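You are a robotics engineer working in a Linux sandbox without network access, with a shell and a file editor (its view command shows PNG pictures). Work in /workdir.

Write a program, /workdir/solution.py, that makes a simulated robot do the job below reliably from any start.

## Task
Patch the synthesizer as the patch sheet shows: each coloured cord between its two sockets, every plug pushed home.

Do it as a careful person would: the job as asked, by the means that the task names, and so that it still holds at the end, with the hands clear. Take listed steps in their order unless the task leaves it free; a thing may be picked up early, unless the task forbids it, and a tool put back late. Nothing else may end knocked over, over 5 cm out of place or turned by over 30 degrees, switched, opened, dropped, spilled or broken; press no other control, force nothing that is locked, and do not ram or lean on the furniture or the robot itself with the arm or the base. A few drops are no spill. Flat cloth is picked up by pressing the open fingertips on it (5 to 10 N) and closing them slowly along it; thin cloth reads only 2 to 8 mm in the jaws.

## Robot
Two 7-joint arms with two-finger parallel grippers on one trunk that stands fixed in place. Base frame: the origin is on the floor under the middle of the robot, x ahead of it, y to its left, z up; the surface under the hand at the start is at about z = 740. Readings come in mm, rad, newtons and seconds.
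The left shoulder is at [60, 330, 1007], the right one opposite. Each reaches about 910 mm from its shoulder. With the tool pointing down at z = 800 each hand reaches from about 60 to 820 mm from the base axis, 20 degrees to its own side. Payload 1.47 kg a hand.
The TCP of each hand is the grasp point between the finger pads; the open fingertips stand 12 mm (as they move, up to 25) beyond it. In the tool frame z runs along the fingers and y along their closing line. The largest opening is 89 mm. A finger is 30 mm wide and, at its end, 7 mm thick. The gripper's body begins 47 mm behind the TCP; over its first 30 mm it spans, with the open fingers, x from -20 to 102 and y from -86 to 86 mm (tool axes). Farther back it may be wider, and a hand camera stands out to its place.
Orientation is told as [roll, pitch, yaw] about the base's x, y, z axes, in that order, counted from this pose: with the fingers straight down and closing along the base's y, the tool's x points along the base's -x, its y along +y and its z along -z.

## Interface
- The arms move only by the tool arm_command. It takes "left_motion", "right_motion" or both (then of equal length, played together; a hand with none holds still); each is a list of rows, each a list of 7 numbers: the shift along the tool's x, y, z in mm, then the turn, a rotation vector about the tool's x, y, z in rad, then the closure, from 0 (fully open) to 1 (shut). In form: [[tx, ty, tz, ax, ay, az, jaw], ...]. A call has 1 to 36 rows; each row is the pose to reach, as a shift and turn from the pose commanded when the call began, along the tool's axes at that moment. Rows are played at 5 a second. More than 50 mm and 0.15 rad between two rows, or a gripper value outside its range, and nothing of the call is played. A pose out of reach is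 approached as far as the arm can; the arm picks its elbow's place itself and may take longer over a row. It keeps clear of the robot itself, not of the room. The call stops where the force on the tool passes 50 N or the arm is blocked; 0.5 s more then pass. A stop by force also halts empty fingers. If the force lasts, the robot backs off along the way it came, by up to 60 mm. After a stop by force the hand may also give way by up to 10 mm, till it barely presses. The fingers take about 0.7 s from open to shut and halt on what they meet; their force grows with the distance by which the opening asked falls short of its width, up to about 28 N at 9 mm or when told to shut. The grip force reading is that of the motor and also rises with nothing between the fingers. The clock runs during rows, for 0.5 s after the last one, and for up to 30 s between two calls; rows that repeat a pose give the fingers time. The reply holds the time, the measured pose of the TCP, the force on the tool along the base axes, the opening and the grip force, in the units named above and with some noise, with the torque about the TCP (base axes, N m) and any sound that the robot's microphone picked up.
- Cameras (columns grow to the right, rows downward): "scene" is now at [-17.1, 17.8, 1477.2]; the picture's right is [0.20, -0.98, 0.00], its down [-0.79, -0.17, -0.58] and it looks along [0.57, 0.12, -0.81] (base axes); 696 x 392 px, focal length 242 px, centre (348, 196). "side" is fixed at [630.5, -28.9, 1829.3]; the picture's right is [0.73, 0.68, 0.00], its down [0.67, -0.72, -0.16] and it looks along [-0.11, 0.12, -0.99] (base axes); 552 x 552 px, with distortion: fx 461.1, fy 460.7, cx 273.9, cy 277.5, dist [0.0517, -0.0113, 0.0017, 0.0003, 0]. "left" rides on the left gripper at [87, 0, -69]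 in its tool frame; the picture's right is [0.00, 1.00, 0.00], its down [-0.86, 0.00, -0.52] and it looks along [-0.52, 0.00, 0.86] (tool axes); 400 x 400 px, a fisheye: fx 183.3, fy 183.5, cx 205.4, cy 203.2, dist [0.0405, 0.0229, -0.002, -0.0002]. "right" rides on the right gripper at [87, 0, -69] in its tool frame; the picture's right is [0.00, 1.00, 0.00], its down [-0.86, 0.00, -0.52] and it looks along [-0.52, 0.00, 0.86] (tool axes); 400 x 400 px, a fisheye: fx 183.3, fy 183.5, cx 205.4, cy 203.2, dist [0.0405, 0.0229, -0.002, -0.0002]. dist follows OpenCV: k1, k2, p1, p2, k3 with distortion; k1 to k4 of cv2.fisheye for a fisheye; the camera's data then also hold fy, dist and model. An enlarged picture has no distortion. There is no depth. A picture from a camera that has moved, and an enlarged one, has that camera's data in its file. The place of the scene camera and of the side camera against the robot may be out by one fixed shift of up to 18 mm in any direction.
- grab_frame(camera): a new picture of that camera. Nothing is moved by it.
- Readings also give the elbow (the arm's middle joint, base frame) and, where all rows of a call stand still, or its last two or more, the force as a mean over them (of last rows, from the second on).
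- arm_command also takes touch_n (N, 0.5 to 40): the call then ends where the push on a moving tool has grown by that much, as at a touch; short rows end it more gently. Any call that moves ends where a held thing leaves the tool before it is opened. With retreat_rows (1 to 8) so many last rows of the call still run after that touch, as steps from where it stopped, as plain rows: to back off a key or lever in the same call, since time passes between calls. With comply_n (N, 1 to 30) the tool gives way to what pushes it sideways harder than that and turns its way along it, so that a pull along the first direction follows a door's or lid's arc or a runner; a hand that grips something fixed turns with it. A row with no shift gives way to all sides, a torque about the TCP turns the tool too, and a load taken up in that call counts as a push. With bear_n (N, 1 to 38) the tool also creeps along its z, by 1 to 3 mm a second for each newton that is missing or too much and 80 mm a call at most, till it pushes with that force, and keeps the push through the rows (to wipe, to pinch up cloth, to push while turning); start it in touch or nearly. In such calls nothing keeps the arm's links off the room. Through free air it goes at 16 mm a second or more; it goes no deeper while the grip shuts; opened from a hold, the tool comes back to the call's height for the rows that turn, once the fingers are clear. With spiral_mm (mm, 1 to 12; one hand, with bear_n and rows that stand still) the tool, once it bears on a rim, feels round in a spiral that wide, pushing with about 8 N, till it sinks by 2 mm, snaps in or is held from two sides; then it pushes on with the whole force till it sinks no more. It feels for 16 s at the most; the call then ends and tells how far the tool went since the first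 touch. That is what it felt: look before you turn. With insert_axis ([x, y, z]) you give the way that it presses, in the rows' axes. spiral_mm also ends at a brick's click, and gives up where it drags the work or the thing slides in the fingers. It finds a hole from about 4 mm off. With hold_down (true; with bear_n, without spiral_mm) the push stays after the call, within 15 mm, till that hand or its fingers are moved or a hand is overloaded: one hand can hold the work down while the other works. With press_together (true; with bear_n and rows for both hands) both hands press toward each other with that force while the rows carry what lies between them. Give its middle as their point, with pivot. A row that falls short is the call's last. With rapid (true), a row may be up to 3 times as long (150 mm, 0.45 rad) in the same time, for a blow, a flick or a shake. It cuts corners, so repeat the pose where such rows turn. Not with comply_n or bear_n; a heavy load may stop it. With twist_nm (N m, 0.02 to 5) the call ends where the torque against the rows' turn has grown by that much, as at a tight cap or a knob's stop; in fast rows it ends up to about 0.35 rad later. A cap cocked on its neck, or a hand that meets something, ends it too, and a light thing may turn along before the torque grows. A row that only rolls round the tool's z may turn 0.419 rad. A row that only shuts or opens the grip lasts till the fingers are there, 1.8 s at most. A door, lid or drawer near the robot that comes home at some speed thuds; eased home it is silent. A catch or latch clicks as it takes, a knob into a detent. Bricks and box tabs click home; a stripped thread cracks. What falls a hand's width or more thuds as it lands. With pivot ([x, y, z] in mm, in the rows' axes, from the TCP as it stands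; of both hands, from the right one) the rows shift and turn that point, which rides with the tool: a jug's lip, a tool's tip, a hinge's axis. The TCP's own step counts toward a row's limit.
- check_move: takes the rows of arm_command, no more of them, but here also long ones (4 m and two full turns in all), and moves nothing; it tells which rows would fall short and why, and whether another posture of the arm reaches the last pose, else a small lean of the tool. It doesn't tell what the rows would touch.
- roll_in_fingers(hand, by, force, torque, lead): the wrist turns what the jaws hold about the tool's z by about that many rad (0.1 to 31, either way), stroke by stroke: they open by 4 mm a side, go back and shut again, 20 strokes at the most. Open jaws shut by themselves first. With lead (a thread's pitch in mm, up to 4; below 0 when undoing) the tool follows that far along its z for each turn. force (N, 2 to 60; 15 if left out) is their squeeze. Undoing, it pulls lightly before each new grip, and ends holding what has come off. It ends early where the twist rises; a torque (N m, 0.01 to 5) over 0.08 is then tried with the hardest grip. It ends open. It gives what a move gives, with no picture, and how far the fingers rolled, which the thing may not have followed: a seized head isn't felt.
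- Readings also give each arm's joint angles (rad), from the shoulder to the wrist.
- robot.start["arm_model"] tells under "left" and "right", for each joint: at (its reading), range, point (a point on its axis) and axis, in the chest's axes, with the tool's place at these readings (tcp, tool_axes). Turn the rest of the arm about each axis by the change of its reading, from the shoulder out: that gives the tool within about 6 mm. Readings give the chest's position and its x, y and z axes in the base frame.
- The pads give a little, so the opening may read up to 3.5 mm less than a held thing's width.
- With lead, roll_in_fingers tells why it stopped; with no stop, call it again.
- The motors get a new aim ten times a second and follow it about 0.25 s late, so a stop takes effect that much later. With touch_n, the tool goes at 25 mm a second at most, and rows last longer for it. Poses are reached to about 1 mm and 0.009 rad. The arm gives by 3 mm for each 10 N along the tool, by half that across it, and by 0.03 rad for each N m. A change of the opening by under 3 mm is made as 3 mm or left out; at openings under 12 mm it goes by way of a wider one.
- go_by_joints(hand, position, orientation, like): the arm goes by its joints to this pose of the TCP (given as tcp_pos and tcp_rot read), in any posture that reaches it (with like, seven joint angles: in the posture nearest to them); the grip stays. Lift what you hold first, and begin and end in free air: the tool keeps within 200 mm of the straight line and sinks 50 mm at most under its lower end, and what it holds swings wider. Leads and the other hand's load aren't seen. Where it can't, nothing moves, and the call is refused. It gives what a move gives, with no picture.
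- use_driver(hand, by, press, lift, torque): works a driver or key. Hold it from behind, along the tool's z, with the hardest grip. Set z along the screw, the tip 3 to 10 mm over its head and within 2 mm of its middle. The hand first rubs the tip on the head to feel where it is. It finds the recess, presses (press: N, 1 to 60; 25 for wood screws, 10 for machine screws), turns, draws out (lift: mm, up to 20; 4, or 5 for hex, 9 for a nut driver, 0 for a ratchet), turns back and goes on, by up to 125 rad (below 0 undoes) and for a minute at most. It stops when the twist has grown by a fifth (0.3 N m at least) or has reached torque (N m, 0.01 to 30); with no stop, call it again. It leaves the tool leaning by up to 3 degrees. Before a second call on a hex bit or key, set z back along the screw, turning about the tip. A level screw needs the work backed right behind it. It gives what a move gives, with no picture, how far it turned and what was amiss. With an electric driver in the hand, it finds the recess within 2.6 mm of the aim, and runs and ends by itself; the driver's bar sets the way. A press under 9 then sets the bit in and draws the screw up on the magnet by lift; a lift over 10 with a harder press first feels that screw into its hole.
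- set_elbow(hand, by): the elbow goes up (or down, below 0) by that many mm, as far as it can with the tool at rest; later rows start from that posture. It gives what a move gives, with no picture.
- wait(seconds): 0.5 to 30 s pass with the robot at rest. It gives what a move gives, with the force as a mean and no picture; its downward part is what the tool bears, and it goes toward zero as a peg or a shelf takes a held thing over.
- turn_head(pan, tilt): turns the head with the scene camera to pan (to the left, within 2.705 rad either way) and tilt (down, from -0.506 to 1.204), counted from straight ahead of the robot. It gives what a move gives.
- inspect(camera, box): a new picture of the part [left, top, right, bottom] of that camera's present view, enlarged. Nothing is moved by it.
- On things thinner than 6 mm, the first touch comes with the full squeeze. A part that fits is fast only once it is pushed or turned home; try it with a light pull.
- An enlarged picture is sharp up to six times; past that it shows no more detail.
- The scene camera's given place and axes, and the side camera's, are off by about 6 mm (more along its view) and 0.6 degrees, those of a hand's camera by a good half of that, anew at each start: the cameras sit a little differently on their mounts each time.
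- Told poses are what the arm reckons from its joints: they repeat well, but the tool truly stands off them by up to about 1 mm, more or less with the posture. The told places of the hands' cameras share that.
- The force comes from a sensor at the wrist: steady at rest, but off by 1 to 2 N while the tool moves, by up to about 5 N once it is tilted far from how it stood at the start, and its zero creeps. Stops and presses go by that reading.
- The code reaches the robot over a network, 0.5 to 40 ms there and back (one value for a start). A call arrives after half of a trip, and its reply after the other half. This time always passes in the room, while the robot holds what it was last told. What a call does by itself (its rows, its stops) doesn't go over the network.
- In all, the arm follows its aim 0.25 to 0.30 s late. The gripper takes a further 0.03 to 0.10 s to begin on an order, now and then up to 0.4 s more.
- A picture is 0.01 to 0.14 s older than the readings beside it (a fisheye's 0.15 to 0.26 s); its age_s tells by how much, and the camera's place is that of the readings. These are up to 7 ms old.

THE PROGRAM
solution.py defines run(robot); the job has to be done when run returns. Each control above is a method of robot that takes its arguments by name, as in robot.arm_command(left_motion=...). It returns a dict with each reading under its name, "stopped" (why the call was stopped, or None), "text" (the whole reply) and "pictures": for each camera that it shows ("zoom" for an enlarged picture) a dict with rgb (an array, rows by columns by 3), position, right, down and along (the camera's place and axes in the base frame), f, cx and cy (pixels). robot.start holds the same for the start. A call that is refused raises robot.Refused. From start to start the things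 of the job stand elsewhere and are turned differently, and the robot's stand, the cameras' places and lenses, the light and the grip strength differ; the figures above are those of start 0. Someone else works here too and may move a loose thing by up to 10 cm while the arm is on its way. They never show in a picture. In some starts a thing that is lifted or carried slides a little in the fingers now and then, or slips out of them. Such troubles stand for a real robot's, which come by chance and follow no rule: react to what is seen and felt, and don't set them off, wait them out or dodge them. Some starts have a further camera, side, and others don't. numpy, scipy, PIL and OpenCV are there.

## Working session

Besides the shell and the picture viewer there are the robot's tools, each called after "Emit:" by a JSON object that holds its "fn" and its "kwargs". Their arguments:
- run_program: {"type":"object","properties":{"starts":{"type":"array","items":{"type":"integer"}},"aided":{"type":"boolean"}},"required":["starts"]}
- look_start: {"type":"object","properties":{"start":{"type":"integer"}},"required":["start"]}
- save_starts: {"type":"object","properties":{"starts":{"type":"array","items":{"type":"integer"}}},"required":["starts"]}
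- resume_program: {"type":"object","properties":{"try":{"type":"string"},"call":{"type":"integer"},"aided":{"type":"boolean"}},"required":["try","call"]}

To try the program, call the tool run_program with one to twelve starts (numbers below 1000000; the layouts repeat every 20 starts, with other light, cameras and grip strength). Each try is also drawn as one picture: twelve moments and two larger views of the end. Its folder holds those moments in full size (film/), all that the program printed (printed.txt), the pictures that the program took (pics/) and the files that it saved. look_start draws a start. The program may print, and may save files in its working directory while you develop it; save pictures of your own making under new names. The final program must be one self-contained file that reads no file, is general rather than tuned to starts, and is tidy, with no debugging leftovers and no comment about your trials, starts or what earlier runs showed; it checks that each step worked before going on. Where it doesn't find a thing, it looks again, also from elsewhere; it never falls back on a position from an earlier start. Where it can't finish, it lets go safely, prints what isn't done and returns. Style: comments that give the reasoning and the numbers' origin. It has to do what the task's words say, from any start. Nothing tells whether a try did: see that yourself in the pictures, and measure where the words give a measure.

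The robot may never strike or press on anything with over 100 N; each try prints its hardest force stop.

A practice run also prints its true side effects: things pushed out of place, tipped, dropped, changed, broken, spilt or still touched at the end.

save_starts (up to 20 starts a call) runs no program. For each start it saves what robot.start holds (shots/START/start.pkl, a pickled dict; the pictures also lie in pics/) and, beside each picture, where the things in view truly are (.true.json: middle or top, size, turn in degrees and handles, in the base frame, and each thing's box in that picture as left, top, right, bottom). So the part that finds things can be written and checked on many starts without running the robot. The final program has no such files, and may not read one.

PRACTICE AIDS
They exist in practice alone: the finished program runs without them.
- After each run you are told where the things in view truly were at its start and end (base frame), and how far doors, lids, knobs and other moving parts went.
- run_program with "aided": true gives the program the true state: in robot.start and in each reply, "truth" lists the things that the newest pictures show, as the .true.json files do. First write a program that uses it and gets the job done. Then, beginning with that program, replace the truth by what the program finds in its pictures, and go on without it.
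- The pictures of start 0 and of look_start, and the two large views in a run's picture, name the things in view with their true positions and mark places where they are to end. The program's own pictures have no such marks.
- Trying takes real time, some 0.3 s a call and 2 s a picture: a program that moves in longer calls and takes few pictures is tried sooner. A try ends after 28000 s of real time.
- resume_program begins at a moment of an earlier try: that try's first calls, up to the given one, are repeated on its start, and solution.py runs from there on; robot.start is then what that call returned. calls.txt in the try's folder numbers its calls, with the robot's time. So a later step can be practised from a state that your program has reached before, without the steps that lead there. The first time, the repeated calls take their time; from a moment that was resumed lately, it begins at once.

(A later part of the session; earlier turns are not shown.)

```bash
cd /workdir; cat src/70_task.py
```

```text
# ---------------------------------------------------------------------------------------------------- the job

MOST_STEPS = 32  # 14 plugs, and as many steps again for what goes wrong
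PIN_OPENING, BODY_OPENING = 20.0, 26.0
# A carried plug's cord may pull with 9 N: the reading drifts by 5 as the hand tilts, and 18 drag the synthesizer.
TUG = 9


class Patcher:
    """Looks, plans and plugs, one plug at a time, each time from what is seen anew."""

    def __init__(self, robot):
        self.body = Body(robot)
        self.room = self.planner = self.face = None
        self.patch = {}
        self.failures = collections.Counter()  # colour: its failed steps since one of its plugs last went home
        self.misses = []  # the places where a pinch has failed
        self.load = None  # the hand that holds a plug, its colour and its pose in the tool's axes

    def log(self, *words):  # DBG
        log(self.body, *words)  # DBG
    def truth(self, colour, near):  # DBG
        things = [t for t in self.body.reading.get("truth") or [] if t["name"] == colour + " patch plug"]  # DBG
        t = min(things, key=lambda t: np.linalg.norm(t["centre"] - near), default=None)  # DBG
        return t and ("TRUE-est", np.round(t["centre"] - near, 1).tolist(), t["yaw"], t["tilt"])  # DBG

    # ------------------------------------------------------------------------------------------------ looking

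    def park(self, hand):
        body, goal = self.body, parking(self.body.arms[hand], hand)
        if np.abs(body.joints(hand) - goal).max() > 0.3:
            body.swing(hand, goal)

    def survey(self):
        """Find the synthesizer, calibrate the cameras on its sockets, and read the sheet."""
        body = self.body
        for hand in HANDS:
            self.park(hand)
        for pan, (x, y, half) in itertools.product((0.0, 0.4, -0.4), ((620, -40, 220), (560, 0, 380))):
            body.turn_head(pan, 0.9)
            middle = np.array([x, y + 600 * pan, PANEL_Z])
            view = body.look("scene", corners(middle, half, 1.3 * half), 0)
            panel = find_panel(view, middle, half, 1.3 * half)
            if panel:
                break
        else:
            raise Trouble("the synthesizer was not found")
        view = body.look("scene", corners(panel.middle, 120, 170), 10)
        panel = find_panel(view, panel.middle, 110, 160) or panel
        self.face = print_map(view, face_grid(panel, 0, 2.0))
        sights = [("scene", view, rings_in(view, panel))]
        for hand in HANDS:
            sights += self.calibration_sights(hand, panel)
        panel, body.fix = fit_panel(sights, panel, {"scene": (12, 0.01), "left": (4, 0.006), "right": (4, 0.006)})
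        self.log("panel", panel.middle, panel.yaw, [len(s[2]) for s in sights], {k: v.round(3).tolist() for k, v in body.fix.items()})  # DBG
        table = find_table(body.look("scene", corners(np.array([700, 0, TABLE_Z]), 550, 1000), 0), panel)
        for behind, aside, half in ((260, 0, 330), (260, 0, 480), (260, 300, 330), (260, -300, 330), (450, 0, 400)):
            near = (panel.middle + behind * heading(0.0) + aside * heading(np.pi / 2)) * [1, 1, 0] + TABLE_Z * UP
            found = read_sheet(body.look("scene", [*corners(near, 60, half), near + [200, 0, 300]], 0), near)
            if found:
                break
        else:
            raise Trouble("the patch sheet could not be read")
        sheet, self.patch = found
        self.log("sheet", sheet.foot, sheet.yaw, behind, aside, half, self.patch)  # DBG
        self.room = Room(panel, sheet, table)
        self.planner = Planner(body.arms, self.room)

    def overlook(self, hand, target, height):
        """Take a hand to three poses over a target, turned by 1 rad each; it leans outward for the reach."""
        body, arm = self.body, self.body.arms[hand]
        out = azimuth(target - arm.shoulder)
        lean = np.interp(span(target - arm.shoulder), (500, 800), (0.15, 0.55))
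        frames = turn(-lean * heading(out + np.pi / 2)) @ axes(-UP, heading(out + np.array([1.0, -1.0, 0.0])))
        poses = Pose(target, frames).shifted(-height * UP)
        body.swing(hand, arm.posture(poses[0])[0])
        for i in range(3):
            body.glide(hand, poses[i], twist=0.3, settle=2)
            yield

    def calibration_sights(self, hand, panel):
        """Two views of the sockets with the hand turned between them: that tells its camera's offsets from the
        panel's."""
        sights = []
        for _ in self.overlook(hand, panel.socket(2, 2.5 - SIDE[hand]), 160):
            view = self.body.look(hand, panel.sockets(), 40)
            seen, match = track_panel(view, panel, self.face, 120, 0.3)
            rings = rings_in(view, seen) if match > 0.12 else {}
            if len(rings) >= 6:
                sights.append((hand, view, rings))
            if len(sights) == 2:
                break
        self.park(hand)
        return sights

    def locate_panel(self, reach=120):
        """Follow the synthesizer if it has moved by up to reach. Gives the picture, or None if it is not seen. Only
        the head's camera sees enough of the face to tell one column from the next. The face matches by 0.5 or more,
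        an arm in the way leaves half of that, and anything else reaches 0.1."""
        room = self.room
        view = self.body.look("scene", corners(room.panel.middle, reach + 50, reach + 130), 0)
        seen, match = track_panel(view, room.panel, self.face, reach, 0.4)
        moved = np.abs(seen.sockets() - room.panel.sockets()).max()
        self.log("track", match, moved)  # DBG
        if match < 0.22:
            return None
        if moved > 9:  # the tracking itself is good to 6 mm at the outer sockets
            room.panel = seen
        self.refine_panel("scene", view)
        return view

    def refine_panel(self, camera, view):
        rings = rings_in(view, self.room.panel)
        if len(rings) >= 5:
            self.room.panel = fit_panel([(camera, view, rings)], self.room.panel, {})[0]

    def scan(self, colours, tiles, camera="scene"):
        """The plugs of these colours that a camera sees on some tiles of the table."""
        room, found = self.room, []
        litter = {colour: [np.empty((0, 2))] for colour in colours}
        for x, y, half_x, half_y in tiles:
            grid = level_grid(np.array([x, y, TABLE_Z + BODY_R]), half_x, half_y)
            view = self.body.look(camera, corners(grid.mean((0, 1)), half_x, half_y), 30)
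            coarse = grid[::4, ::4]
            clear = (inside(room.table, coarse) > 5) & ~room.panel.hides(view, coarse, 5) & ~room.sheet.hides(view, coarse, 15)
            allowed = np.kron(clear, np.ones((4, 4), bool))[:grid.shape[0], :grid.shape[1]]
            for colour in colours:
                found += plugs_in(view, colour, grid, allowed)
                litter[colour].append(coarse[clear & (view.sample(colour_map(view, colour), coarse) > 0.5)][:, :2])
        room.litter.update({colour: np.vstack(spots) for colour, spots in litter.items()})
        plugs = []
        for plug in sorted(found, key=lambda p: -p.score):
            same = [other for other in plugs if other.colour == plug.colour]
            if len(same) < 2 and all(np.linalg.norm(other.at(-10) - plug.at(-10)) > 12 for other in same):
                plugs.append(plug)
        self.log("scan", " ".join("%s(%.0f,%.0f,%.0f|%.2f)" % (p.colour[0], *p.middle[:2], np.degrees(azimuth(p.axis)), p.score) for p in plugs))  # DBG
        return plugs

    def search(self, colours):
        """Look for plugs with the hands' cameras, which also see behind the case and under the parked arms."""
        body = self.body
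        for hand, (ahead, aside) in itertools.product(HANDS, ((-200, 130), (-120, 450), (160, 420), (200, 130))):
            spot = self.room.panel.middle + [ahead, SIDE[hand] * aside, 0]
            inward = heading(azimuth(body.arms[hand].shoulder - spot))
            pose = self.planner.raised(hand, Pose(spot + 60 * inward, axes(-UP, inward)), 1020.0)
            self.park(OTHER[hand])
            body.swing(hand, body.arms[hand].posture(pose)[0])
            body.rest()
            plan = self.choose(self.scan(colours, [(*spot[:2], 170, 190)], hand))
            if plan:
                self.park(OTHER[plan.picker])
                return plan
        return None

    def deserted(self, socket):
        """Whether a socket is empty as seen from above, from three sides. The fingertips stay over the loops."""
        place, colour = self.room.panel.socket(*socket), self.room.plugged[socket]
        hand = min(HANDS, key=lambda hand: self.planner.reach(hand, place))
        empty = all(vacant(self.body.look(hand, place, 50), colour, place) for _ in self.overlook(hand, place, 200))
        self.park(hand)
        self.log("deserted", colour, socket, empty)  # DBG
        return empty

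    def review(self):
        """Look at the synthesizer: follow it if it has moved, and strike off any plug that has left its socket.
        From the head, one plug can hide another altogether, so a hand takes a second look."""
        room = self.room
        view = self.locate_panel() or self.locate_panel(300)
        if not view:
            raise Trouble("the synthesizer is no longer seen")
        for socket, colour in list(room.plugged.items()):
            if vacant(view, colour, room.panel.socket(*socket)) and self.deserted(socket):
                print(f"A {colour} plug has left its socket.")
                self.log("LEFT", colour, socket)  # DBG
                del room.plugged[socket]

    # ------------------------------------------------------------------------------------------------ choosing

    def open_sockets(self, colour):
        return [socket for socket in self.patch[colour] if socket not in self.room.plugged]

    def fast_socket(self, colour):
        """The socket in which the cord already sits with one end, if any."""
        return next((socket for socket in self.patch[colour] if socket in self.room.plugged), None)

    def awkwardness(self, plug):
        """Cords on or beside a pin may get pinched with it, and what has failed may fail again."""
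        beside = plug.at([12, 25, 38])[:, None] + np.multiply.outer([-14, 0, 14], np.cross(plug.axis, UP))
        return (np.mean(worse(self.room.free(beside, plug.colour), 12, -8)) + 4 * self.failures[plug.colour]
                + 8 * sum(span(plug.middle - miss) < 20 for miss in self.misses)
                + worse(self.room.panel.outside(plug.at(PINCH)), 80, -40) + 10 * max(0, 0.75 - plug.score))

    def plan_for(self, plug, former=None):
        """The best way to bring this plug to a socket, or else nearer to that; None if there is none. A picker that
        is already there by a former plan stays as it is, unless that is much worse."""
        room, planner = self.room, self.planner
        fast, sockets = self.fast_socket(plug.colour), self.open_sockets(plug.colour)
        planner.whim = 3.0 * min(self.failures[plug.colour], 3)
        picks = [pick for hand in HANDS if planner.reach(hand, plug.at(PINCH)) < 800
                 for pick in planner.picks(hand, plug, bool(fast))]
        for pick in picks:
            pick.cost += 8 * bool(former and (pick.picker, pick.facing) != (former.picker, former.facing))
        options = []
        for socket, pick in itertools.product(sockets, picks):
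            if fast:
                way, cost = azimuth(room.panel.socket(*fast) - room.panel.socket(*socket)), 0
            else:
                way, cost = planner.landing(socket, next(s for s in sockets if s != socket), plug.colour)
            reach = planner.reach(OTHER[pick.picker], room.panel.socket(*socket))
            if reach < 800:
                options.append((pick.cost + cost + worse(reach, 660, 850), cost, pick, socket, way))
        plans = []
        for _, cost, pick, socket, way in sorted(options, key=lambda option: option[0]):
            plan = planner.transfer(pick, plug, socket, room.anchor(fast) if fast else None, way)
            if plan:
                plan.cost += cost
                plans.append(plan)
                if plan.cost < 8 + planner.whim:
                    return plan
        if min((plan.cost for plan in plans), default=NO_WAY) > 15 + planner.whim:
            way = planner.landing(fast, sockets[0], plug.colour)[0] if fast else None
            for pick in picks:
                path, cost = planner.laying(pick.picker, pick.lift[-1], pick.lifted, pinched(pick.grasp, plug, 0.0),
                                            plug.colour, fast, way)
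                if cost < NO_WAY:
                    plans.append(Plan(**{**vars(pick), "cost": pick.cost + cost + 15 + planner.whim}, plug=plug,
                                      socket=None, roll=0.0, lay=path))
        return min(plans, key=lambda plan: plan.cost, default=None)

    def choose(self, plugs):
        """The plan for the plug that had best come next, or None. Standing plugs bar the way to the rows behind them,
        and a cord lies over the sockets between its ends; so the back rows come first, and then the short cords."""

        def rank(plug):
            first, second = self.patch[plug.colour]
            length = span(self.room.panel.socket(*first) - self.room.panel.socket(*second))
            return 25 * max(first[0], second[0]) + length / 10 + self.awkwardness(plug)

        plans = []
        for plug in sorted(plugs, key=rank):
            if len(plans) == 4 or any(plan.cost < rank(plug) + 10 for plan in plans):
                break
            plan = self.plan_for(plug)
            if plan:
                plan.cost += rank(plug)
                plans.append(plan)
        return min(plans, key=lambda plan: plan.cost, default=None)

    # ------------------------------------------------------------------------------------------------ handling

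    def examine(self, plan):
        """The plan's plug as the picker's camera sees it from two sides."""
        body, hand, plug = self.body, plan.picker, plan.plug
        if body.pose(hand).stride(plan.grasp, 150, 0.6) > 1:
            body.swing(hand, plan.above)
        views = []
        for pose in viewpoints(plan.grasp, plan.facing):
            body.move(hand, pose, opening=PIN_OPENING, settle=2)
            views.append(body.look(hand, plug.at([TAIL - 20, TIP]), 35))
        grid = level_grid(plug.at(-10), 40, 40)
        near = [seen for view in views for seen in plugs_in(view, plug.colour, grid, True)]
        if not near:
            raise Trouble(f"the {plug.colour} plug is no longer where it lay")
        plug = min(near, key=lambda seen: np.linalg.norm(seen.at(-10) - plug.at(-10)) - 20 * cord_side(views[0], seen))
        across = unit(np.cross(UP, plug.axis))
        plug = fit_plug(views, plug, [2 * plug.axis, 2 * across, 5 * UP], [0.06 * across, 0.2 * UP])
        self.log("examine", plug.middle, plug.axis, plug.score, "moved", plug.middle - plan.plug.middle, self.truth(plug.colour, plug.middle))  # DBG
< truncated lines 268-358 >
...gives way to the side force, which counts from zero. An arm that
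        pushes bends outward with half that force, and the wedged pin then needs 30 N instead of 10. The arm gives by
        about 0.7 mm for each newton; half of that keeps the correction from swinging."""
        body, hand = self.body, self.load[0]
        aside = 0.35 * (body.force(hand) - zero) * [1, 1, 0]
        body.glide(hand, body.pose(hand) + (aside - down * UP), step=5, settle=2)
        self.log("  nudge", down, self.depth(), body.force(hand) - zero)  # DBG

    def press(self, zero, most):
        """Press the held plug down with up to most N till it has snapped and sinks no more; False if it sticks. On
        the rim, 8 N let its round tip slide in from 3 mm off. A cord under its shoulder stops it at 26 mm; from 34 N
        on that cord is squashed till the plug snaps, but it springs back as the push ends."""
        body, hand = self.body, self.load[0]
        stalls, snapped = 0, False
        while stalls < 3.5 and self.depth() < 38:
            before, push = self.depth(), (body.force(hand) - zero)[2]
            lack = min(most, 8 if before < 8 else 20 if snapped else 31 if before > 24 else most) - push
            self.nudge(np.clip(0.6 * lack, 0, 4), zero)
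            stalls = 0 if self.depth() > before + 0.4 else stalls + (2 if snapped else 1 if lack < 4 else 0.3)
            snapped = snapped or "snap" in body.reading["text"]
        deepest = self.depth()
        for _ in range(5):
            push = (body.force(hand) - zero)[2]
            if push > 5:
                self.nudge(-min(0.5 * push, 7), zero)
        return snapped and self.depth() > deepest - 1

    def shove(self, zero):
        """Press a plug that sticks half way by the back of its body, with the jaws shut round the strain relief:
        that gives it 38 N, where the grip on the body slides at 25. If it still sticks, take its body again."""
        body, (hand, colour, held) = self.body, self.load
        stuck = body.pose(hand) + self.depth() * UP
        body.grip(hand, PIN_OPENING)
        body.move(hand, stuck + 12 * UP, step=10, settle=1)
        body.grip(hand, 10)
        body.glide(hand, stuck + -12 * UP, step=3, touch_n=3)
        width = body.grip(hand, 0)
        reach = FINGER_LENGTH - PAD_ON_TOOL + PAD_ON_PLUG - BODY_BACK
        self.load = hand, colour, held.shifted(reach * UP)
        self.log("shove", width, self.depth(), body.force(hand))  # DBG
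        if self.press(zero, 38):
            return True
        depth = self.depth()
        body.grip(hand, PIN_OPENING)
        body.look(hand, self.room.panel.middle * UP + stuck.place * [1, 1, 0], 50)  # DBG
        body.glide(hand, stuck + -depth * UP, step=5, settle=1, touch_n=10)
        body.grip(hand, 0)
        self.load = hand, colour, held
        self.holding(BODY_R)
        return False

    def draw(self, depth, zero):
        """Draw the held plug back to that depth."""
        for _ in range(20):
            if self.depth() <= depth:
                return
            self.nudge(-4, zero)
        raise Trouble(f"the {self.load[1]} plug does not come out")

    def over(self, place, height, yaw):
        """The tool's pose that holds the plug's tip so high over a place."""
        return upright(place, height, yaw) @ self.load[2].inverse()

    def sight(self, plan, aside):
        """Come down to the plan's socket, by way of a place beside it, and tell where the camera sees it."""
        body, room, (hand, colour, _) = self.body, self.room, self.load
        self.holding(BODY_R)
        self.locate_panel()
        self.refine_panel(hand, body.look(hand, room.panel.socket(*plan.socket), 90))
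        place = room.panel.socket(*plan.socket)
        body.move(hand, self.over(place + aside, -self.depth(), plan.yaw), self.over(place + aside, 14, plan.yaw),
                  self.over(place, 14, plan.yaw), step=15, settle=2)
        view = body.look(hand, [place, place + 50 * UP], 16)
        ring = ring_centre(view, place, 7)
        self.log("ring", ring if ring is None else (view.on_plane(ring, place) - place) @ body.pose(hand).axes)  # DBG
        return place if ring is None else view.on_plane(ring, place)

    def seat(self, place, yaw):
        """Feel the held plug into the socket at place and push it home. If that fails it is drawn out again."""
        body, hand = self.body, self.load[0]
        clear = 7
        # The jaws centre the plug along y, so most of the error that is left lies along x.
        for x, y in ((0, 0), (-3.5, 0), (3.5, 0), (0, 3), (0, -3), (-7, 0), (7, 0)):
            aim = place + x * heading(yaw) + y * heading(yaw + np.pi / 2)
            body.move(hand, self.over(aim, clear, yaw), step=6, settle=2)
            if not x and not y: self.log("aligned", body.force(hand), self.truth(self.load[1], (body.pose(hand) @ self.load[2]).place))  # DBG
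            zero = body.force(hand)
            stopped = body.glide(hand, self.over(aim, -10, yaw), step=2, touch_n=3)
            self.log("feel", x, y, stopped, self.depth(), body.force(hand))  # DBG
            if self.press(zero, 22) or (self.depth() > 12 and self.shove(zero)):
                self.log("in", self.depth(), body.force(hand), self.truth(self.load[1], place + 5 * UP))  # DBG
                return True
            stuck = self.depth()
            # A tip that stops short of 12 mm may in truth stand on the panel, the plug having slid in the jaws.
            clear = 3 - (stuck if stuck <= 12 else 0)
            self.draw(-clear, zero)
            if stuck > 12:
                break
        return False

    def insert(self, plan):
        """Carry the plug to its socket and push it home. What keeps a plug out is a cord that lies against its pin:
        the plug is lifted clear of that, and comes down again from one side after the other."""
        body, room, (hand, colour, held) = self.body, self.room, self.load
        place = room.panel.socket(*plan.socket)
        vias = [via @ held.inverse() for via in plan.vias]
        if body.glide(hand, *vias, self.over(place, plan.height, plan.yaw), step=15, touch_n=7):
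            body.look("scene", body.pose(hand).place, 150)  # DBG
            body.move(hand, self.over(place, 60, plan.yaw), step=15, touch_n=7)
        body.rest()
        self.log("hover", body.width(hand), body.force(hand), body.joints(hand))  # DBG
        for attempt, (x, y) in enumerate(((0, 0), (0, 0), (16, 0), (-16, 0), (0, 16), (0, -16))):
            place = self.sight(plan, x * heading(plan.yaw) + y * heading(plan.yaw + np.pi / 2))
            if self.seat(place, plan.yaw):
                room.plugged[plan.socket] = colour
                self.let_go(hand)
                return
            self.log("AGAIN")  # DBG
            # Lifted higher than 60 mm, a cord's first plug drags the other one toward the case; that is a last resort.
            height = plan.top if attempt > 1 else max(plan.height, 60)
            body.glide(hand, self.over(place, height, plan.yaw), step=10, touch_n=5)
            body.rest()
        body.glide(hand, *vias[::-1], step=15, touch_n=7)
        raise Trouble(f"the {colour} plug did not go home")

    def unplug(self, socket):
        """Take a cord out again whose free plug cannot be got at, and lay it out on the table. Another cord may lie
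        over the plug and stop the fingers, or get between the jaws; the next try then comes from another side."""
        body, room, planner, colour = self.body, self.room, self.planner, self.room.plugged[socket]
        planner.whim = 3.0 * min(self.failures[colour] - 1, 3)
        hand, yaw, lean = planner.extraction(socket)
        held = grip_pose(lean).inverse()

        def over(height):
            return upright(room.panel.socket(*socket), height, yaw) @ held.inverse()

        body.swing(hand, body.arms[hand].posture(planner.raised(hand, over(120), 990.0))[0])
        body.move(hand, over(60), opening=40, settle=2)
        self.refine_panel(hand, body.look(hand, room.panel.socket(*socket), 90))
        body.move(hand, over(25), step=15)
        body.grip(hand, BODY_OPENING)
        body.move(hand, over(BODY_FRONT - TIP), step=5, settle=2, touch_n=10)
        zero = body.force(hand)
        width = body.grip(hand, 0)
        self.log("regrip", width, body.force(hand))  # DBG
        if width < 2 * BODY_R - 1.5:
            raise Trouble(f"the fingers missed the standing {colour} plug")
        self.load = hand, colour, held
        del room.plugged[socket]
        self.draw(-3, zero)
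        if body.glide(hand, over(60), planner.raised(hand, over(60), DANGLE_Z), step=10, touch_n=6):
            body.move(hand, over(60), step=15)
            if self.seat(room.panel.socket(*socket), yaw):
                room.plugged[socket] = colour
                self.let_go(hand)
            raise Trouble(f"the {colour} plug is held back by a cord")
        self.put_down()

    def lay(self, *path):
        """Lay the held plug down at the end of the path, or let it go where its cord comes taut."""
        body, hand = self.body, self.load[0]
        if not body.glide(hand, *path[:-1], step=15, touch_n=TUG):
            body.glide(hand, path[-1], step=5, touch_n=4)
        self.let_go(hand)

    def put_down(self):
        """Lay the held plug where it can be picked up again."""
        body, (hand, colour, held) = self.body, self.load
        fast = self.fast_socket(colour)
        way = self.planner.landing(fast, self.open_sockets(colour)[0], colour)[0] if fast else None
        self.lay(*self.planner.laying(hand, body.pose(hand), body.joints(hand), held, colour, fast, way)[0])

    def rise(self, hand, *path):
        """Take a hand along a path out of the cords. A loop can catch on the ledge behind a finger; 5 N may then pull
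        a plug out and 20 N lift the synthesizer. So the hand stops at 4 N, gives slack, steps aside and goes on."""
        body, start = self.body, self.body.pose(hand)
        zero = body.force(hand)
        for attempt in range(14):
            stopped = body.glide(hand, *path, step=10, touch_n=4 + attempt // 2)
            if not stopped or "fell short" in stopped:
                return
            pose, pull = body.pose(hand), body.force(hand) - zero
            self.log("SNAG", attempt, pose.place, pull, pull @ pose.axes)  # DBG
            body.look("scene", pose.place - 30 * UP, 130)  # DBG
            body.look(hand, pose.point([0, 0, -10]), 100)  # DBG
            # A plug's own cord leaves the hand on the side away from the camera, so that side is left first.
            way = heading(azimuth(pose.x) + np.pi * (attempt % 2) + 0.8 * (attempt // 2))
            slack = pose + min(25.0, max(0.0, pose.place[2] - min(start.place[2], 870))) * -UP
            body.glide(hand, slack, step=10)
            body.glide(hand, slack + (45 + 5 * attempt) * way, step=10, touch_n=4)
            path = body.pose(hand) + (path[-1].place - body.pose(hand).place) * UP, path[-1]
        raise Trouble(f"the {hand} hand is caught in a cord")

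    def let_go(self, hand):
        """Open, go straight off whatever the hand is at, then up and away."""
        body = self.body
        if self.load and self.load[0] == hand:
            self.load = None
        if body.opening[hand] < PIN_OPENING:
            body.grip(hand, BODY_OPENING)
        if np.abs(body.joints(hand) - parking(body.arms[hand], hand)).max() > 0.3:
            clear = body.pose(hand).shifted(-60 * UP)
            self.rise(hand, clear, self.planner.raised(hand, clear, max(990.0, clear.place[2])))
            self.park(hand)

    def recover(self):
        """After a trouble: the empty hands go away, and a plug that is still held is laid on the table."""
        body = self.body
        if self.load and body.width(self.load[0]) < 3:
            self.load = None
        for _ in range(3):
            try:
                for hand in sorted(HANDS, key=lambda hand: body.pose(hand).z[2]):
                    if not self.load or hand != self.load[0]:
                        self.let_go(hand)
                if self.load:
                    self.put_down()
                return
            except Trouble as trouble:
                print("While clearing the hands:", trouble)
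        raise Trouble("the hands could not be cleared")

    def step(self, colours):
        """Bring one plug to its socket, or nearer to that. A cord that is begun is finished first."""
        room = self.room
        begun = next((colour for colour in colours if self.fast_socket(colour)), None)
        if begun:
            x, y, _ = room.panel.socket(*self.fast_socket(begun))
            plan = self.failures[begun] < 3 and self.choose(self.scan([begun], [(x - 50, y, 240, 280)]))
            if not plan:
                self.failures[begun] += 1
                self.log("UNPLUG", begun)  # DBG
                self.unplug(self.fast_socket(begun))
                return
        else:
            x, y, _ = room.panel.middle
            tiles = [(x + dx, y + dy, 170, 250) for dx in (-170, 130) for dy in (-460, 0, 460) if dx < 0 or dy]
            plan = self.choose(self.scan(colours, tiles)) or self.search(colours)
            if not plan:
                self.failures.update(3 * colours)
                raise Trouble("no plug was seen within reach")
        colour = plan.plug.colour
        self.failures[colour] += 1
        self.misses.append(plan.plug.middle)
        plan = self.close_in(plan)
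        self.pick(plan)
        if plan.socket:
            self.hand_over(plan)
            self.insert(plan)
            self.failures[colour] = 0
        else:
            self.lift(plan)
            self.lay(*plan.lay)
        self.misses.pop()

    def report(self):
        missing = [colour for colour in self.patch if self.open_sockets(colour)]
        if missing or not self.patch:
            print("Not patched:", ", ".join(missing) or "any cord")
        else:
            print(f"All {len(self.patch)} cords are patched.")

    def work(self):
        if not self.room:  # DBG
            self.survey()
        for steps_left in range(MOST_STEPS, -1, -1):
            self.keep()  # DBG
            self.review()
            colours = [colour for colour in self.patch if self.open_sockets(colour) and self.failures[colour] < 8]
            if not colours or not steps_left:
                return
            try:
                self.step(colours)
            except Trouble as trouble:
                print("Trying again:", trouble)
                self.log("TROUBLE", str(trouble))  # DBG
                self.body.look("scene", self.room.panel.middle + -100 * heading(0.0), 400)  # DBG
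                self.recover()


def run(robot):
    patcher = Patcher(robot)
    try:
        patcher.work()
    except Trouble as trouble:
        print("Giving up:", trouble)
    patcher.report()
```

```bash
cd /workdir; sed -n 262,362p src/70_task.py; cat dev/l.sh dev/st.py dev/p.py dev/pp.py dev/tr.py
```

```text
        if not near:
            raise Trouble(f"the {plug.colour} plug is no longer where it lay")
        plug = min(near, key=lambda seen: np.linalg.norm(seen.at(-10) - plug.at(-10)) - 20 * cord_side(views[0], seen))
        across = unit(np.cross(UP, plug.axis))
        plug = fit_plug(views, plug, [2 * plug.axis, 2 * across, 5 * UP], [0.06 * across, 0.2 * UP])
        self.log("examine", plug.middle, plug.axis, plug.score, "moved", plug.middle - plan.plug.middle, self.truth(plug.colour, plug.middle))  # DBG
        if plug.score < 0.55:
            raise Trouble(f"the {plug.colour} plug is not seen clearly")
        return plug

    def close_in(self, plan):
        """Bring the picker over the plug, and plan anew from what it sees there."""
        for _ in range(3):
            self.log("PLAN", plan.plug.colour, plan.socket, plan.picker, "c%.1f f%d" % (plan.cost, plan.facing))  # DBG
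            former, plan = plan, self.plan_for(self.examine(plan), plan)
            if not plan:
                raise Trouble(f"the {former.plug.colour} plug lies where no hand can take it")
            if plan.picker != former.picker:
                self.let_go(former.picker)
            elif plan.grasp.stride(former.grasp, 25, 0.6) < 1:
                self.log("plan", plan.socket, "c%.1f" % plan.cost, plan.grasp.z, *((plan.meeting.place, np.degrees(azimuth(plan.meeting.z)), plan.roll, plan.lean, np.degrees(wrap(plan.yaw)), plan.height, 'tw', np.degrees(plan.twist)) if plan.socket else ()))  # DBG
                return plan
        raise Trouble(f"the {plan.plug.colour} plug is seen differently each time")

    def holding(self, radius):
        """Check by the jaws' width that they hold the plug's part of that radius; the pads give by up to 1 mm."""
        hand, colour, _ = self.load
        width = self.body.width(hand)
        if not 2 * radius - 1.5 < width < 2 * radius + 1:
            raise Trouble(f"the {hand} hand holds {width:.1f} mm, not the {colour} plug's {2 * radius:.1f}")

    def pick(self, plan):
        """Pinch the plug's pin. The fingers feel for the table, since the arm knows its height only to 1 mm; if one
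        of them lands on a pin or cord that lies beside it, they try again a little to either side."""
        body, hand, plug = self.body, plan.picker, plan.plug
        for aside in (0, 5, -5):
            grasp = plan.grasp.shifted([0, aside, 0])
            body.move(hand, body.pose(hand).shifted(-abs(aside) * UP), grasp.shifted(-20 * UP), step=20, settle=1)
            stopped = body.glide(hand, grasp + -2 * UP, step=4, touch_n=3)
            self.log("down", stopped, body.pose(hand).place - grasp.place, body.force(hand))  # DBG
            if body.pose(hand).place[2] < grasp.place[2] + 2:
                break
        else:
            raise Trouble(f"the fingers met something beside the {plug.colour} plug")
        width = body.grip(hand, 0)
        self.log("pinch", width, body.force(hand))  # DBG
        self.load = hand, plug.colour, pinched(body.pose(hand), plug, plan.roll)
        try:
            self.holding(PIN_R)
        except Trouble:
            self.let_go(hand)
            raise

    def lift(self, plan, *path):
        """Lift the pinched plug and go on along the path. If its cord holds it back, it is put where it lay."""
        body, (hand, colour, _) = self.body, self.load
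        if body.glide(hand, *plan.lift, *path, step=15, touch_n=TUG):
            if body.width(hand) > PIN_R:
                self.lay(plan.grasp + 45 * UP, plan.grasp)
            raise Trouble(f"the {colour} plug could not be carried off")
        self.holding(PIN_R)

    def hand_over(self, plan):
        """Offer the plug, and take it by the body with the other hand."""
        body, (picker, colour, held) = self.body, self.load
        setter = OTHER[picker]
        self.lift(plan, plan.meeting @ held.inverse())
        self.log("offered", body.width(picker), body.force(picker), body.joints(picker))  # DBG
        body.swing(setter, plan.wait)
        pose = body.pose(picker) @ held
        body.move(setter, *approach(pose, plan.lean)[:2], opening=40, step=25, settle=2)
        view = body.look(setter, pose.point(np.outer([TAIL, TIP], UP)), 22)
        # The picker's jaws leave the plug free only in their own plane, which this camera faces.
        free = np.cross(body.pose(picker).y, pose.z)
        seen = fit_plug([view], Plug(colour, pose.place, pose.z), [3 * free, 4 * pose.z], [0.1 * free])
        self.log("offer seen", (seen.middle - pose.place) @ pose.axes, seen.axis @ pose.axes, seen.score, self.truth(colour, seen.middle))  # DBG
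        if seen.score < 0.45:
            raise Trouble(f"the {colour} plug is not seen in the {picker} hand")
        pose = Pose(seen.middle, axes(seen.axis, pose.x))
        body.move(setter, *approach(pose, plan.lean)[2:], step=12, settle=1)
        width = body.grip(setter, 0)
        self.log("grip", width, body.force(setter), body.force(picker))  # DBG
        if not 2 * BODY_R - 1.5 < width < 2 * BODY_R + 1:
            raise Trouble(f"the fingers closed to {width:.1f} mm, which is not the {colour} plug's body")
        held = body.pose(setter).inverse() @ pose
        self.load = setter, colour, Pose(held.place * [1, 0, 1], axes(held.z * [1, 0, 1], held.x * [1, 0, 1]))
        body.grip(picker, BODY_OPENING)
        body.move(picker, *withdrawal(body.pose(picker)))
        self.park(picker)

    def depth(self):
        """How far the held plug's tip is under the panel's face."""
        hand, _, held = self.load
        return PANEL_Z - (self.body.pose(hand) @ held).point(TIP * UP)[2]

    def nudge(self, down, zero):
        """A short step along the socket that also gives way to the side force, which counts from zero. An arm that
        pushes bends outward with half that force, and the wedged pin then needs 30 N instead of 10. The arm gives by
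        about 0.7 mm for each newton; half of that keeps the correction from swinging."""
        body, hand = self.body, self.load[0]
        aside = 0.35 * (body.force(hand) - zero) * [1, 1, 0]
#!/bin/bash
# l.sh RUN t0 t1 [grep -v pattern]: log lines between two times
awk -v a=$2 -v b=$3 '$1>=a && $1<=b' /workdir/runs/$1/log.txt | grep -v "${4:-sheet\|panel}" | sed -E "s/ +/ /g; s/\[ /[/g; s/ \]/]/g; s/'TRUE-est', //; s/stopped in row/stop/" | cut -c1-${5:-170}
#!/usr/bin/env python3
"""st.py RUN...: one token per insertion: colour+socket, 1st/2nd, outcome (+ snap, S shove snap, X fail:depth), twist"""
import sys,re
for run in sys.argv[1:]:
    L=open(f'/workdir/runs/{run}/log.txt').read().split('\n'); out=[]; cur=None
    for l in L:
        w=l.split()
        if len(w)<2: continue
        if w[1]=='PLAN': col=w[2][0]; hand=w[-3][0]
        if w[1]=='plan':
            m=re.search(r'plan \((\d), (\d)\)',l)
            if m: cur=dict(n=col+m[1]+m[2],tw=float(w[-1]),h=hand,shove=0,feel=0,d=0,f=0)
            else: out.append(col+'lay')
        if w[1]=='feel': cur['feel']+=1; cur['t']=w[0]
        if w[1]=='shove': cur['shove']=float(w[3])
        if w[1]=='nudge' and cur:
            f=float(re.findall(r'[-\d.]+',l)[-1]); cur['f']=max(cur['f'],f); cur['d']=max(cur['d'],float(w[3]))
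        tw=lambda:('(%d)'%cur['tw'] if cur['tw'] else '')+('/f%d'%cur['feel'] if cur['feel']>1 else '')
        if w[1]=='in': out.append(cur['n']+('S' if cur['shove'] else '+')+tw()); cur=None
        if w[1]=='TROUBLE':
            out.append(cur['n']+'X%s[%d %.0f %.0f]'%(tw(),float(w[0]),cur['shove'],cur['d']) if 'go home' in l else '!%d'%float(w[0]))
        if w[1]=='UNPLUG': out.append('U%d'%float(w[0]))
    print(run.split('start')[1],' '.join(out))
#!/usr/bin/env python3
"""p.py RUN t0 t1 [size] [maxwidth]: montage of the zoom pictures taken between two robot times"""
import sys, glob, os, subprocess
run=sys.argv[1]; t0,t1=float(sys.argv[2]),float(sys.argv[3])
calls=[l.split() for l in open(f'/workdir/runs/{run}/calls.txt')]
times=[float(c[1]) for c in calls if c[3]=='inspect']
nums=sorted(int(os.path.basename(f).split('_')[0]) for f in glob.glob(f'/workdir/runs/{run}/pics/*zoom.png'))
times=times[len(times)-len(nums):]
sel=[(n,t) for n,t in zip(nums,times) if t0<=t<=t1]
print(sel)
subprocess.run(['python3','/workdir/dev/z.py',run,','.join(str(n) for n,t in sel),'0']+sys.argv[4:])
#!/usr/bin/env python3
"""pp.py size maxwidth RUN:t0:t1 ...: stacked montages"""
import sys, subprocess, cv2, numpy as np
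ims=[]
for a in sys.argv[3:]:
    r,t0,t1=a.split(':'); subprocess.run(['python3','/workdir/dev/p.py',r,t0,t1,sys.argv[1],sys.argv[2]]); ims.append(cv2.imread('/workdir/dev/a.png'))
w=max(i.shape[1] for i in ims)
cv2.imwrite('/workdir/dev/a.png',np.vstack([np.pad(i,((0,0),(0,w-i.shape[1]),(0,0))) for i in ims]))
#!/usr/bin/env python3
"""tr.py size RUN:t[:k] ...: for each, the k (default 2) last zoom pictures up to robot time t (+0.35)"""
import sys, glob, os, cv2, numpy as np
W=int(sys.argv[1]); ims=[]
for a in sys.argv[2:]:
    p=a.split(':'); run=p[0] if 'start' in p[0] else last.split('start')[0]+'start'+p[0]; last=run; t=float(p[1]); ks=[int(k) for k in (p[2] if len(p)>2 else '1,0').split(',')]
    calls=[l.split() for l in open(f'/workdir/runs/{run}/calls.txt')]
    times=[float(c[1]) for c in calls if c[3]=='inspect']
    fs=sorted(glob.glob(f'/workdir/runs/{run}/pics/*zoom.png'),key=lambda f:int(os.path.basename(f).split('_')[0]))
    times=np.array(times[len(times)-len(fs):]); i=np.flatnonzero(times<=t+1)[-1]
    for k in ks:
        im=cv2.imread(fs[i-k]); h,w=im.shape[:2]
        if w>h*1.2: c=(w-int(h*1.2))//2; im=im[:,c:w-c]
        im=cv2.resize(im,(W,W),interpolation=cv2.INTER_AREA); cv2.putText(im,'%s %d'%(run.split('start')[1],times[i-k]),(2,12),0,0.42,(0,255,255),1); ims.append(im)
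n=min(1500//W,len(ims)); ims+=[np.zeros_like(ims[0])]*(-len(ims)%n)
cv2.imwrite('/workdir/dev/a.png',np.vstack([np.hstack(ims[i:i+n]) for i in range(0,len(ims),n)]))
```

```bash
cd /workdir; cat src/00_head.py src/55_body.py src/58_room.py
```

```text
"""Patch the synthesizer as its patch sheet shows.

A plug lies flat but has to go in upright, between other plugs, so it is handed over: one hand (the picker) pinches
the pin and turns the plug tip down; the other (the setter) takes the body from behind, closing at right angles to
the picker, which centres the plug both ways, and pushes it into the socket until it snaps.
Lengths are in mm and angles in rad, in the base frame unless said otherwise.
"""
import collections
import copy
import re  # DBG
import functools
import itertools
from types import SimpleNamespace as Plan

import cv2
import numpy as np
from scipy import ndimage, optimize, spatial
from scipy.spatial.transform import Rotation

TABLE_Z = 740.0                   # the table top, from the task's description
PANEL_Z = 790.0                   # the synthesizer's case is 50 mm high; the hand cameras refine this
ROW_PITCH, COL_PITCH = 37.0, 46.0  # 3 x 6 sockets, measured with the hand cameras; row 0 is at the back, column 0 left
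SOCKETS = [(row, col) for row in range(3) for col in range(6)]
RING_R = 8.3                      # a socket shows as a dark hole in a grey ring
CASE = (-62.0, 110.0, 152.0)      # the case's front, back and half width, from the middle of the sockets

# A plug along its axis, counted from its middle toward the tip: strain relief, body, pin.
TAIL, BODY_BACK, BODY_FRONT, TIP = -35.0, -25.0, 5.0, 35.0
BODY_R, PIN_R = 7.0, 3.2

UP = np.array([0.0, 0.0, 1.0])
HANDS = ("left", "right")
OTHER = {"left": "right", "right": "left"}
SIDE = {"left": 1.0, "right": -1.0}


class Trouble(Exception):
    """A step did not work; the message says what was seen or felt."""


# ---------------------------------------------------------------------------------------------------- geometry

def unit(v):
    v = np.asarray(v, float)
    return v / np.linalg.norm(v, axis=-1, keepdims=True)


def heading(angle):
    return np.stack([np.cos(angle), np.sin(angle), np.zeros_like(angle, float)], -1)


def azimuth(v):
    return np.arctan2(v[..., 1], v[..., 0])


def span(v):
    """The level length of vectors."""
    return np.hypot(v[..., 0], v[..., 1])


def wrap(angle):
    return (angle + np.pi) % (2 * np.pi) - np.pi


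def turn(vector):
    """The matrix of a rotation vector."""
    return Rotation.from_rotvec(np.array(vector, float)).as_matrix()


def rotvec(matrix):
    return Rotation.from_matrix(np.array(matrix)).as_rotvec()


def flip(matrix):
    return np.swapaxes(matrix, -1, -2)


def axes(z, x):
    """Axes as columns, with z as given and x as near to the given one as it can be."""
    z, x = np.broadcast_arrays(unit(z), x)
    x = unit(x - z * np.sum(x * z, -1, keepdims=True))
    return np.stack([x, np.cross(z, x), z], -1)


def choices(*values):
    """Every combination of the values, as one array for each."""
    return [grid.ravel() for grid in np.meshgrid(*values, indexing="ij")]


class Pose:
    """A place and three axes (as columns), or a whole array of them. a @ b is b, given in a's axes, in the base's."""

    def __init__(self, place, frame):
        shape = np.broadcast_shapes(np.shape(place)[:-1], np.shape(frame)[:-2])
        self.place = np.broadcast_to(np.asarray(place, float), (*shape, 3))
        self.axes = np.broadcast_to(frame, (*shape, 3, 3))
        self.x, self.y, self.z = np.moveaxis(self.axes, -1, 0)

    def __getitem__(self, index):
        return Pose(self.place[index], self.axes[index])

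    def __matmul__(self, other):
        return Pose(self.point(other.place), self.axes @ other.axes)

    def __add__(self, shift):
        return Pose(self.place + shift, self.axes)

    def point(self, local):
        return self.place + (self.axes @ np.asarray(local, float)[..., None])[..., 0]

    def shifted(self, local):
        return Pose(self.point(local), self.axes)

    def inverse(self):
        return Pose(-(flip(self.axes) @ self.place[..., None])[..., 0], flip(self.axes))

    def toward(self, end, share):
        """The pose that lies that share of the way to end."""
        return Pose(self.place + share * (end.place - self.place),
                    self.axes @ turn(share * rotvec(flip(self.axes) @ end.axes)))

    def stride(self, end, step, twist):
        """How many steps of so many mm and rad it takes to end."""
        return max(np.linalg.norm(end.place - self.place, axis=-1).max() / step,
                   np.linalg.norm(rotvec(flip(self.axes) @ end.axes), axis=-1).max() / twist)


def distance_to_segment(points, start, end):
    share = np.clip((points - start) @ (end - start) / np.sum((end - start) ** 2), 0, 1)
    return np.linalg.norm(points - start - share[..., None] * (end - start), axis=-1)


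# ---------------------------------------------------------------------------------------------------- the robot

TOOL_AT_ZERO = np.diag([-1.0, 1.0, -1.0])  # the tool's axes at roll = pitch = yaw = 0
FULL_OPENING = 89.0
LENS = Pose([87, 0, -69], axes([-0.516, 0, 0.857], np.array([0, 1, 0])))  # a hand's camera, from the description


def log(body, *words):  # DBG
    print("%6.1f" % body.reading["t"], *[np.round(w, 2) if isinstance(w, (float, np.ndarray)) else w[:17] if isinstance(w, str) and w.startswith("stopped") else w for w in words], file=open("log.txt", "a"), flush=True)  # DBG
class Body:
    """The robot's controls in terms of poses."""

    def __init__(self, robot):
        self.robot, self.reading = robot, robot.start
        chest = np.array(robot.start["chest position"])
        self.arms = {hand: Arm(robot.start["arm_model"][hand], chest) for hand in HANDS}
        self.opening = {hand: FULL_OPENING for hand in HANDS}
        self.lenses = {name: robot.start["pictures"][name] for name in ("scene", *HANDS)}
        self.fix = {name: np.zeros(6) for name in self.lenses}

    def pose(self, hand):
        return Pose(self.reading[hand + "_tcp_pos"],
                    Rotation.from_euler("xyz", self.reading[hand + "_tcp_rot"]).as_matrix() @ TOOL_AT_ZERO)

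    def joints(self, hand):
        return np.array(self.reading[hand + "_joint angles"])

    def width(self, hand):
        return self.reading[hand + "_gripper_width"]

    def force(self, hand):
        return np.array(self.reading[hand + "_contact_force"])

    def rest(self, seconds=0.5):
        self.reading = self.robot.wait(seconds=seconds)

    def play(self, hand, poses, **options):
        """One call with a row for each pose. Rows count from the pose last commanded, which is the measured one
        only in free air; giving poses as offsets from the measured one keeps whatever push there is."""
        closure = 1 - self.opening[hand] / FULL_OPENING
        offsets = [self.pose(hand).inverse() @ pose for pose in poses]
        rows = [[*offset.place.tolist(), *rotvec(offset.axes).tolist(), closure] for offset in offsets]
        try:
            self.reading = self.robot.arm_command(**{hand + "_motion": rows}, **options)
        except self.robot.Refused as refusal:
            raise Trouble(f"the {hand} hand's move was refused ({refusal})") from refusal
        if "heard" in self.reading["text"] or np.linalg.norm(self.force(hand)) > 8 and not options: log(self, "   note", hand, self.force(hand), re.findall("heard.*", self.reading["text"]))  # DBG
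        return self.reading["stopped"]

    def glide(self, hand, *poses, step=40.0, twist=0.12, opening=None, settle=0, **options):
        """Go through the poses in straight lines, easing in and out. Returns why it was stopped, if it was."""
        if opening is not None:
            self.opening[hand] = float(opening)
        path = [self.pose(hand), *poses]
        ends = np.cumsum([0] + [max(a.stride(b, step, twist), 1e-6) for a, b in zip(path, path[1:])])
        count = int(np.ceil(ends[-1] + (1 if ends[-1] > 2 else 0)))
        pace = np.ones(count)
        pace[[0, -1]] = 0.5
        rows = []
        for at in ends[-1] * np.cumsum(pace) / pace.sum():
            leg = min(int(np.searchsorted(ends, at)), len(poses)) - 1
            rows.append(path[leg].toward(path[leg + 1], (at - ends[leg]) / (ends[leg + 1] - ends[leg])))
        rows += rows[-1:] * settle
        # The rows of one call turn by less than half a turn, so that their rotation vectors never wrap.
        for part in np.array_split(np.arange(len(rows)), -(-len(rows) // min(36, int(2.9 / twist)))):
            stopped = self.play(hand, [rows[i] for i in part], **options)
            if stopped or self.pose(hand).stride(rows[part[-1]], 12, 0.08) > 1:
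                self.log_stop(hand, stopped, rows[part[-1]], options)  # DBG
                return stopped or "it fell short"
        return None
    def log_stop(self, hand, stopped, goal, options):  # DBG
        if not stopped or options.get("touch_n", 0) != 3: log(self, "stop", hand, options.get("touch_n"), self.pose(hand).place, self.pose(hand).place - goal.place, self.force(hand), " " + str(stopped)[11:80], *([] if stopped else [self.joints(hand)]))  # DBG

    def move(self, hand, *poses, **options):
        """A glide that has to arrive."""
        stopped = self.glide(hand, *poses, **options)
        if stopped:
            raise Trouble(f"the {hand} hand did not get where it was sent ({stopped[:70]})")

    def grip(self, hand, opening):
        self.opening[hand] = float(opening)
        self.play(hand, [self.pose(hand)])
        return self.width(hand)

    def swing(self, hand, q):
        """Go by the joints to a posture."""
        tool = self.arms[hand].forward(q)[0]
        angles = Rotation.from_matrix(tool.axes @ TOOL_AT_ZERO).as_euler("xyz")
        try:
            self.reading = self.robot.go_by_joints(hand=hand, position=tool.place.tolist(),
                                                   orientation=angles.tolist(), like=q.tolist())
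        except self.robot.Refused as refusal:
            raise Trouble(f"the {hand} arm found no way ({refusal})") from refusal
        if self.reading["stopped"]:
            raise Trouble(f"the {hand} arm was stopped ({self.reading['stopped']})")

    def turn_head(self, pan, tilt):
        self.reading = self.robot.turn_head(pan=pan, tilt=tilt)
        self.lenses["scene"] = self.robot.grab_frame(camera="scene")["pictures"]["scene"]

    def camera(self, name):
        """A camera's pose before calibration. A hand's is reckoned from the tool's pose, so that what it sees is
        placed exactly relative to the tool; the place that the pictures tell strays by 0.7 mm from that."""
        if name == "scene":
            lens = self.lenses[name]
            return Pose(lens["position"], np.column_stack([lens["right"], lens["down"], lens["along"]]))
        return self.pose(name) @ LENS

    def look(self, name, points, margin):
        """An enlarged picture that holds the points with margin mm around them."""
        lens, camera = self.lenses[name], self.camera(name)
        local = camera.inverse().point(np.atleast_2d(points))
        if name == "scene":
            flat, depth = local[:, :2] / local[:, 2:], local[:, 2:]
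        else:  # a fisheye: the distance from the picture's centre goes with the angle
            aside = np.linalg.norm(local[:, :2], axis=1, keepdims=True) + 1e-6
            angle = np.arctan2(aside, local[:, 2:])
            flat = local[:, :2] / aside * angle * (1 + lens["dist"][0] * angle ** 2 + lens["dist"][1] * angle ** 4)
            depth = np.linalg.norm(local, axis=1, keepdims=True)
        pixels, room = [lens["cx"], lens["cy"]] + lens["f"] * flat, lens["f"] * margin / depth
        size = np.array(lens["rgb"].shape[1::-1])
        box = [*np.clip((pixels - room).min(0), 0, size - 20), *np.clip((pixels + room).max(0), 20, size)]
        picture = self.robot.inspect(camera=name, box=[float(b) for b in box])["pictures"]["zoom"]
        return View(picture, camera.place, camera.axes).fixed(self.fix[name])


# ---------------------------------------------------------------------------------------------------- the room

class Room:
    """What is known of the table and the things on it."""

    def __init__(self, panel, sheet, table):
        self.panel, self.sheet, self.table = panel, sheet, table
        self.plugged = {}  # socket: colour
        self.litter = {}   # colour: the points of the table where that cord was last seen

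    def floor(self, point):
        return PANEL_Z if self.panel.outside(point) < 0 else TABLE_Z

    def anchor(self, socket):
        """Where the cord of a plug in this socket can first bend."""
        return self.panel.socket(*socket) + (BODY_FRONT - TAIL + 25) * UP

    def free(self, points, but):
        """The level distance from the points to the nearest lying cord of any colour but one, up to 200 mm."""
        spots = np.vstack([[[1e4, 1e4]], *(spots for colour, spots in self.litter.items() if colour != but)])
        return np.minimum(spatial.cKDTree(spots).query(points[..., :2])[0], 200)

    def hurdle(self, socket, way):
        """How high the tip of a cord's first plug is carried to a socket. Plugs stand 40 mm high, but the lower it
        comes in, from the heading way, the less the other one is dragged after it."""
        place = self.panel.socket(*socket)
        near = [distance_to_segment(self.panel.socket(*s), place, place + 200 * heading(way)) for s in self.plugged]
        return 60.0 if min(near, default=99) < 26 else 30.0

    def crowding(self, balls):
        """The cost of an arm's nearness to the table, the case, its plugs, the sheet and the robot's trunk."""
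        height, aside = balls[..., 2], self.panel.outside(balls)
        behind = (balls - self.panel.middle) @ self.panel.back > 1.5 * ROW_PITCH  # there the knobs stand, 20 mm high
        hard = np.minimum(height - TABLE_Z, np.hypot(np.maximum(aside, 0), np.maximum(height - PANEL_Z - 20 * behind, 0)))
        for socket in self.plugged:
            place = self.panel.socket(*socket)
            hard = np.minimum(hard, distance_to_segment(balls, place, place + 25 * UP) + 2)
        trunk = (balls[..., 0] - BALL_R)[..., :len(HAND_BALLS)].min(-1)
        # The fingers' ball has to come close. For the rest of the arm, the cords that arch over the panel count too.
        arches = np.hypot(np.maximum(aside + 20, 0), np.maximum(height - PANEL_Z - 90, 0)) - BALL_R
        return (worse((hard - BALL_R)[..., 0], 5, -10) + worse((hard - BALL_R)[..., 1:].min(-1), 22, -8)
                + worse((self.sheet.distance(balls) - BALL_R).min(-1), 50, 10) + worse(trunk, 170, 90)
                + bool(self.plugged) * np.clip(-arches[..., 3:].min(-1) / 15, 0, 3))
```

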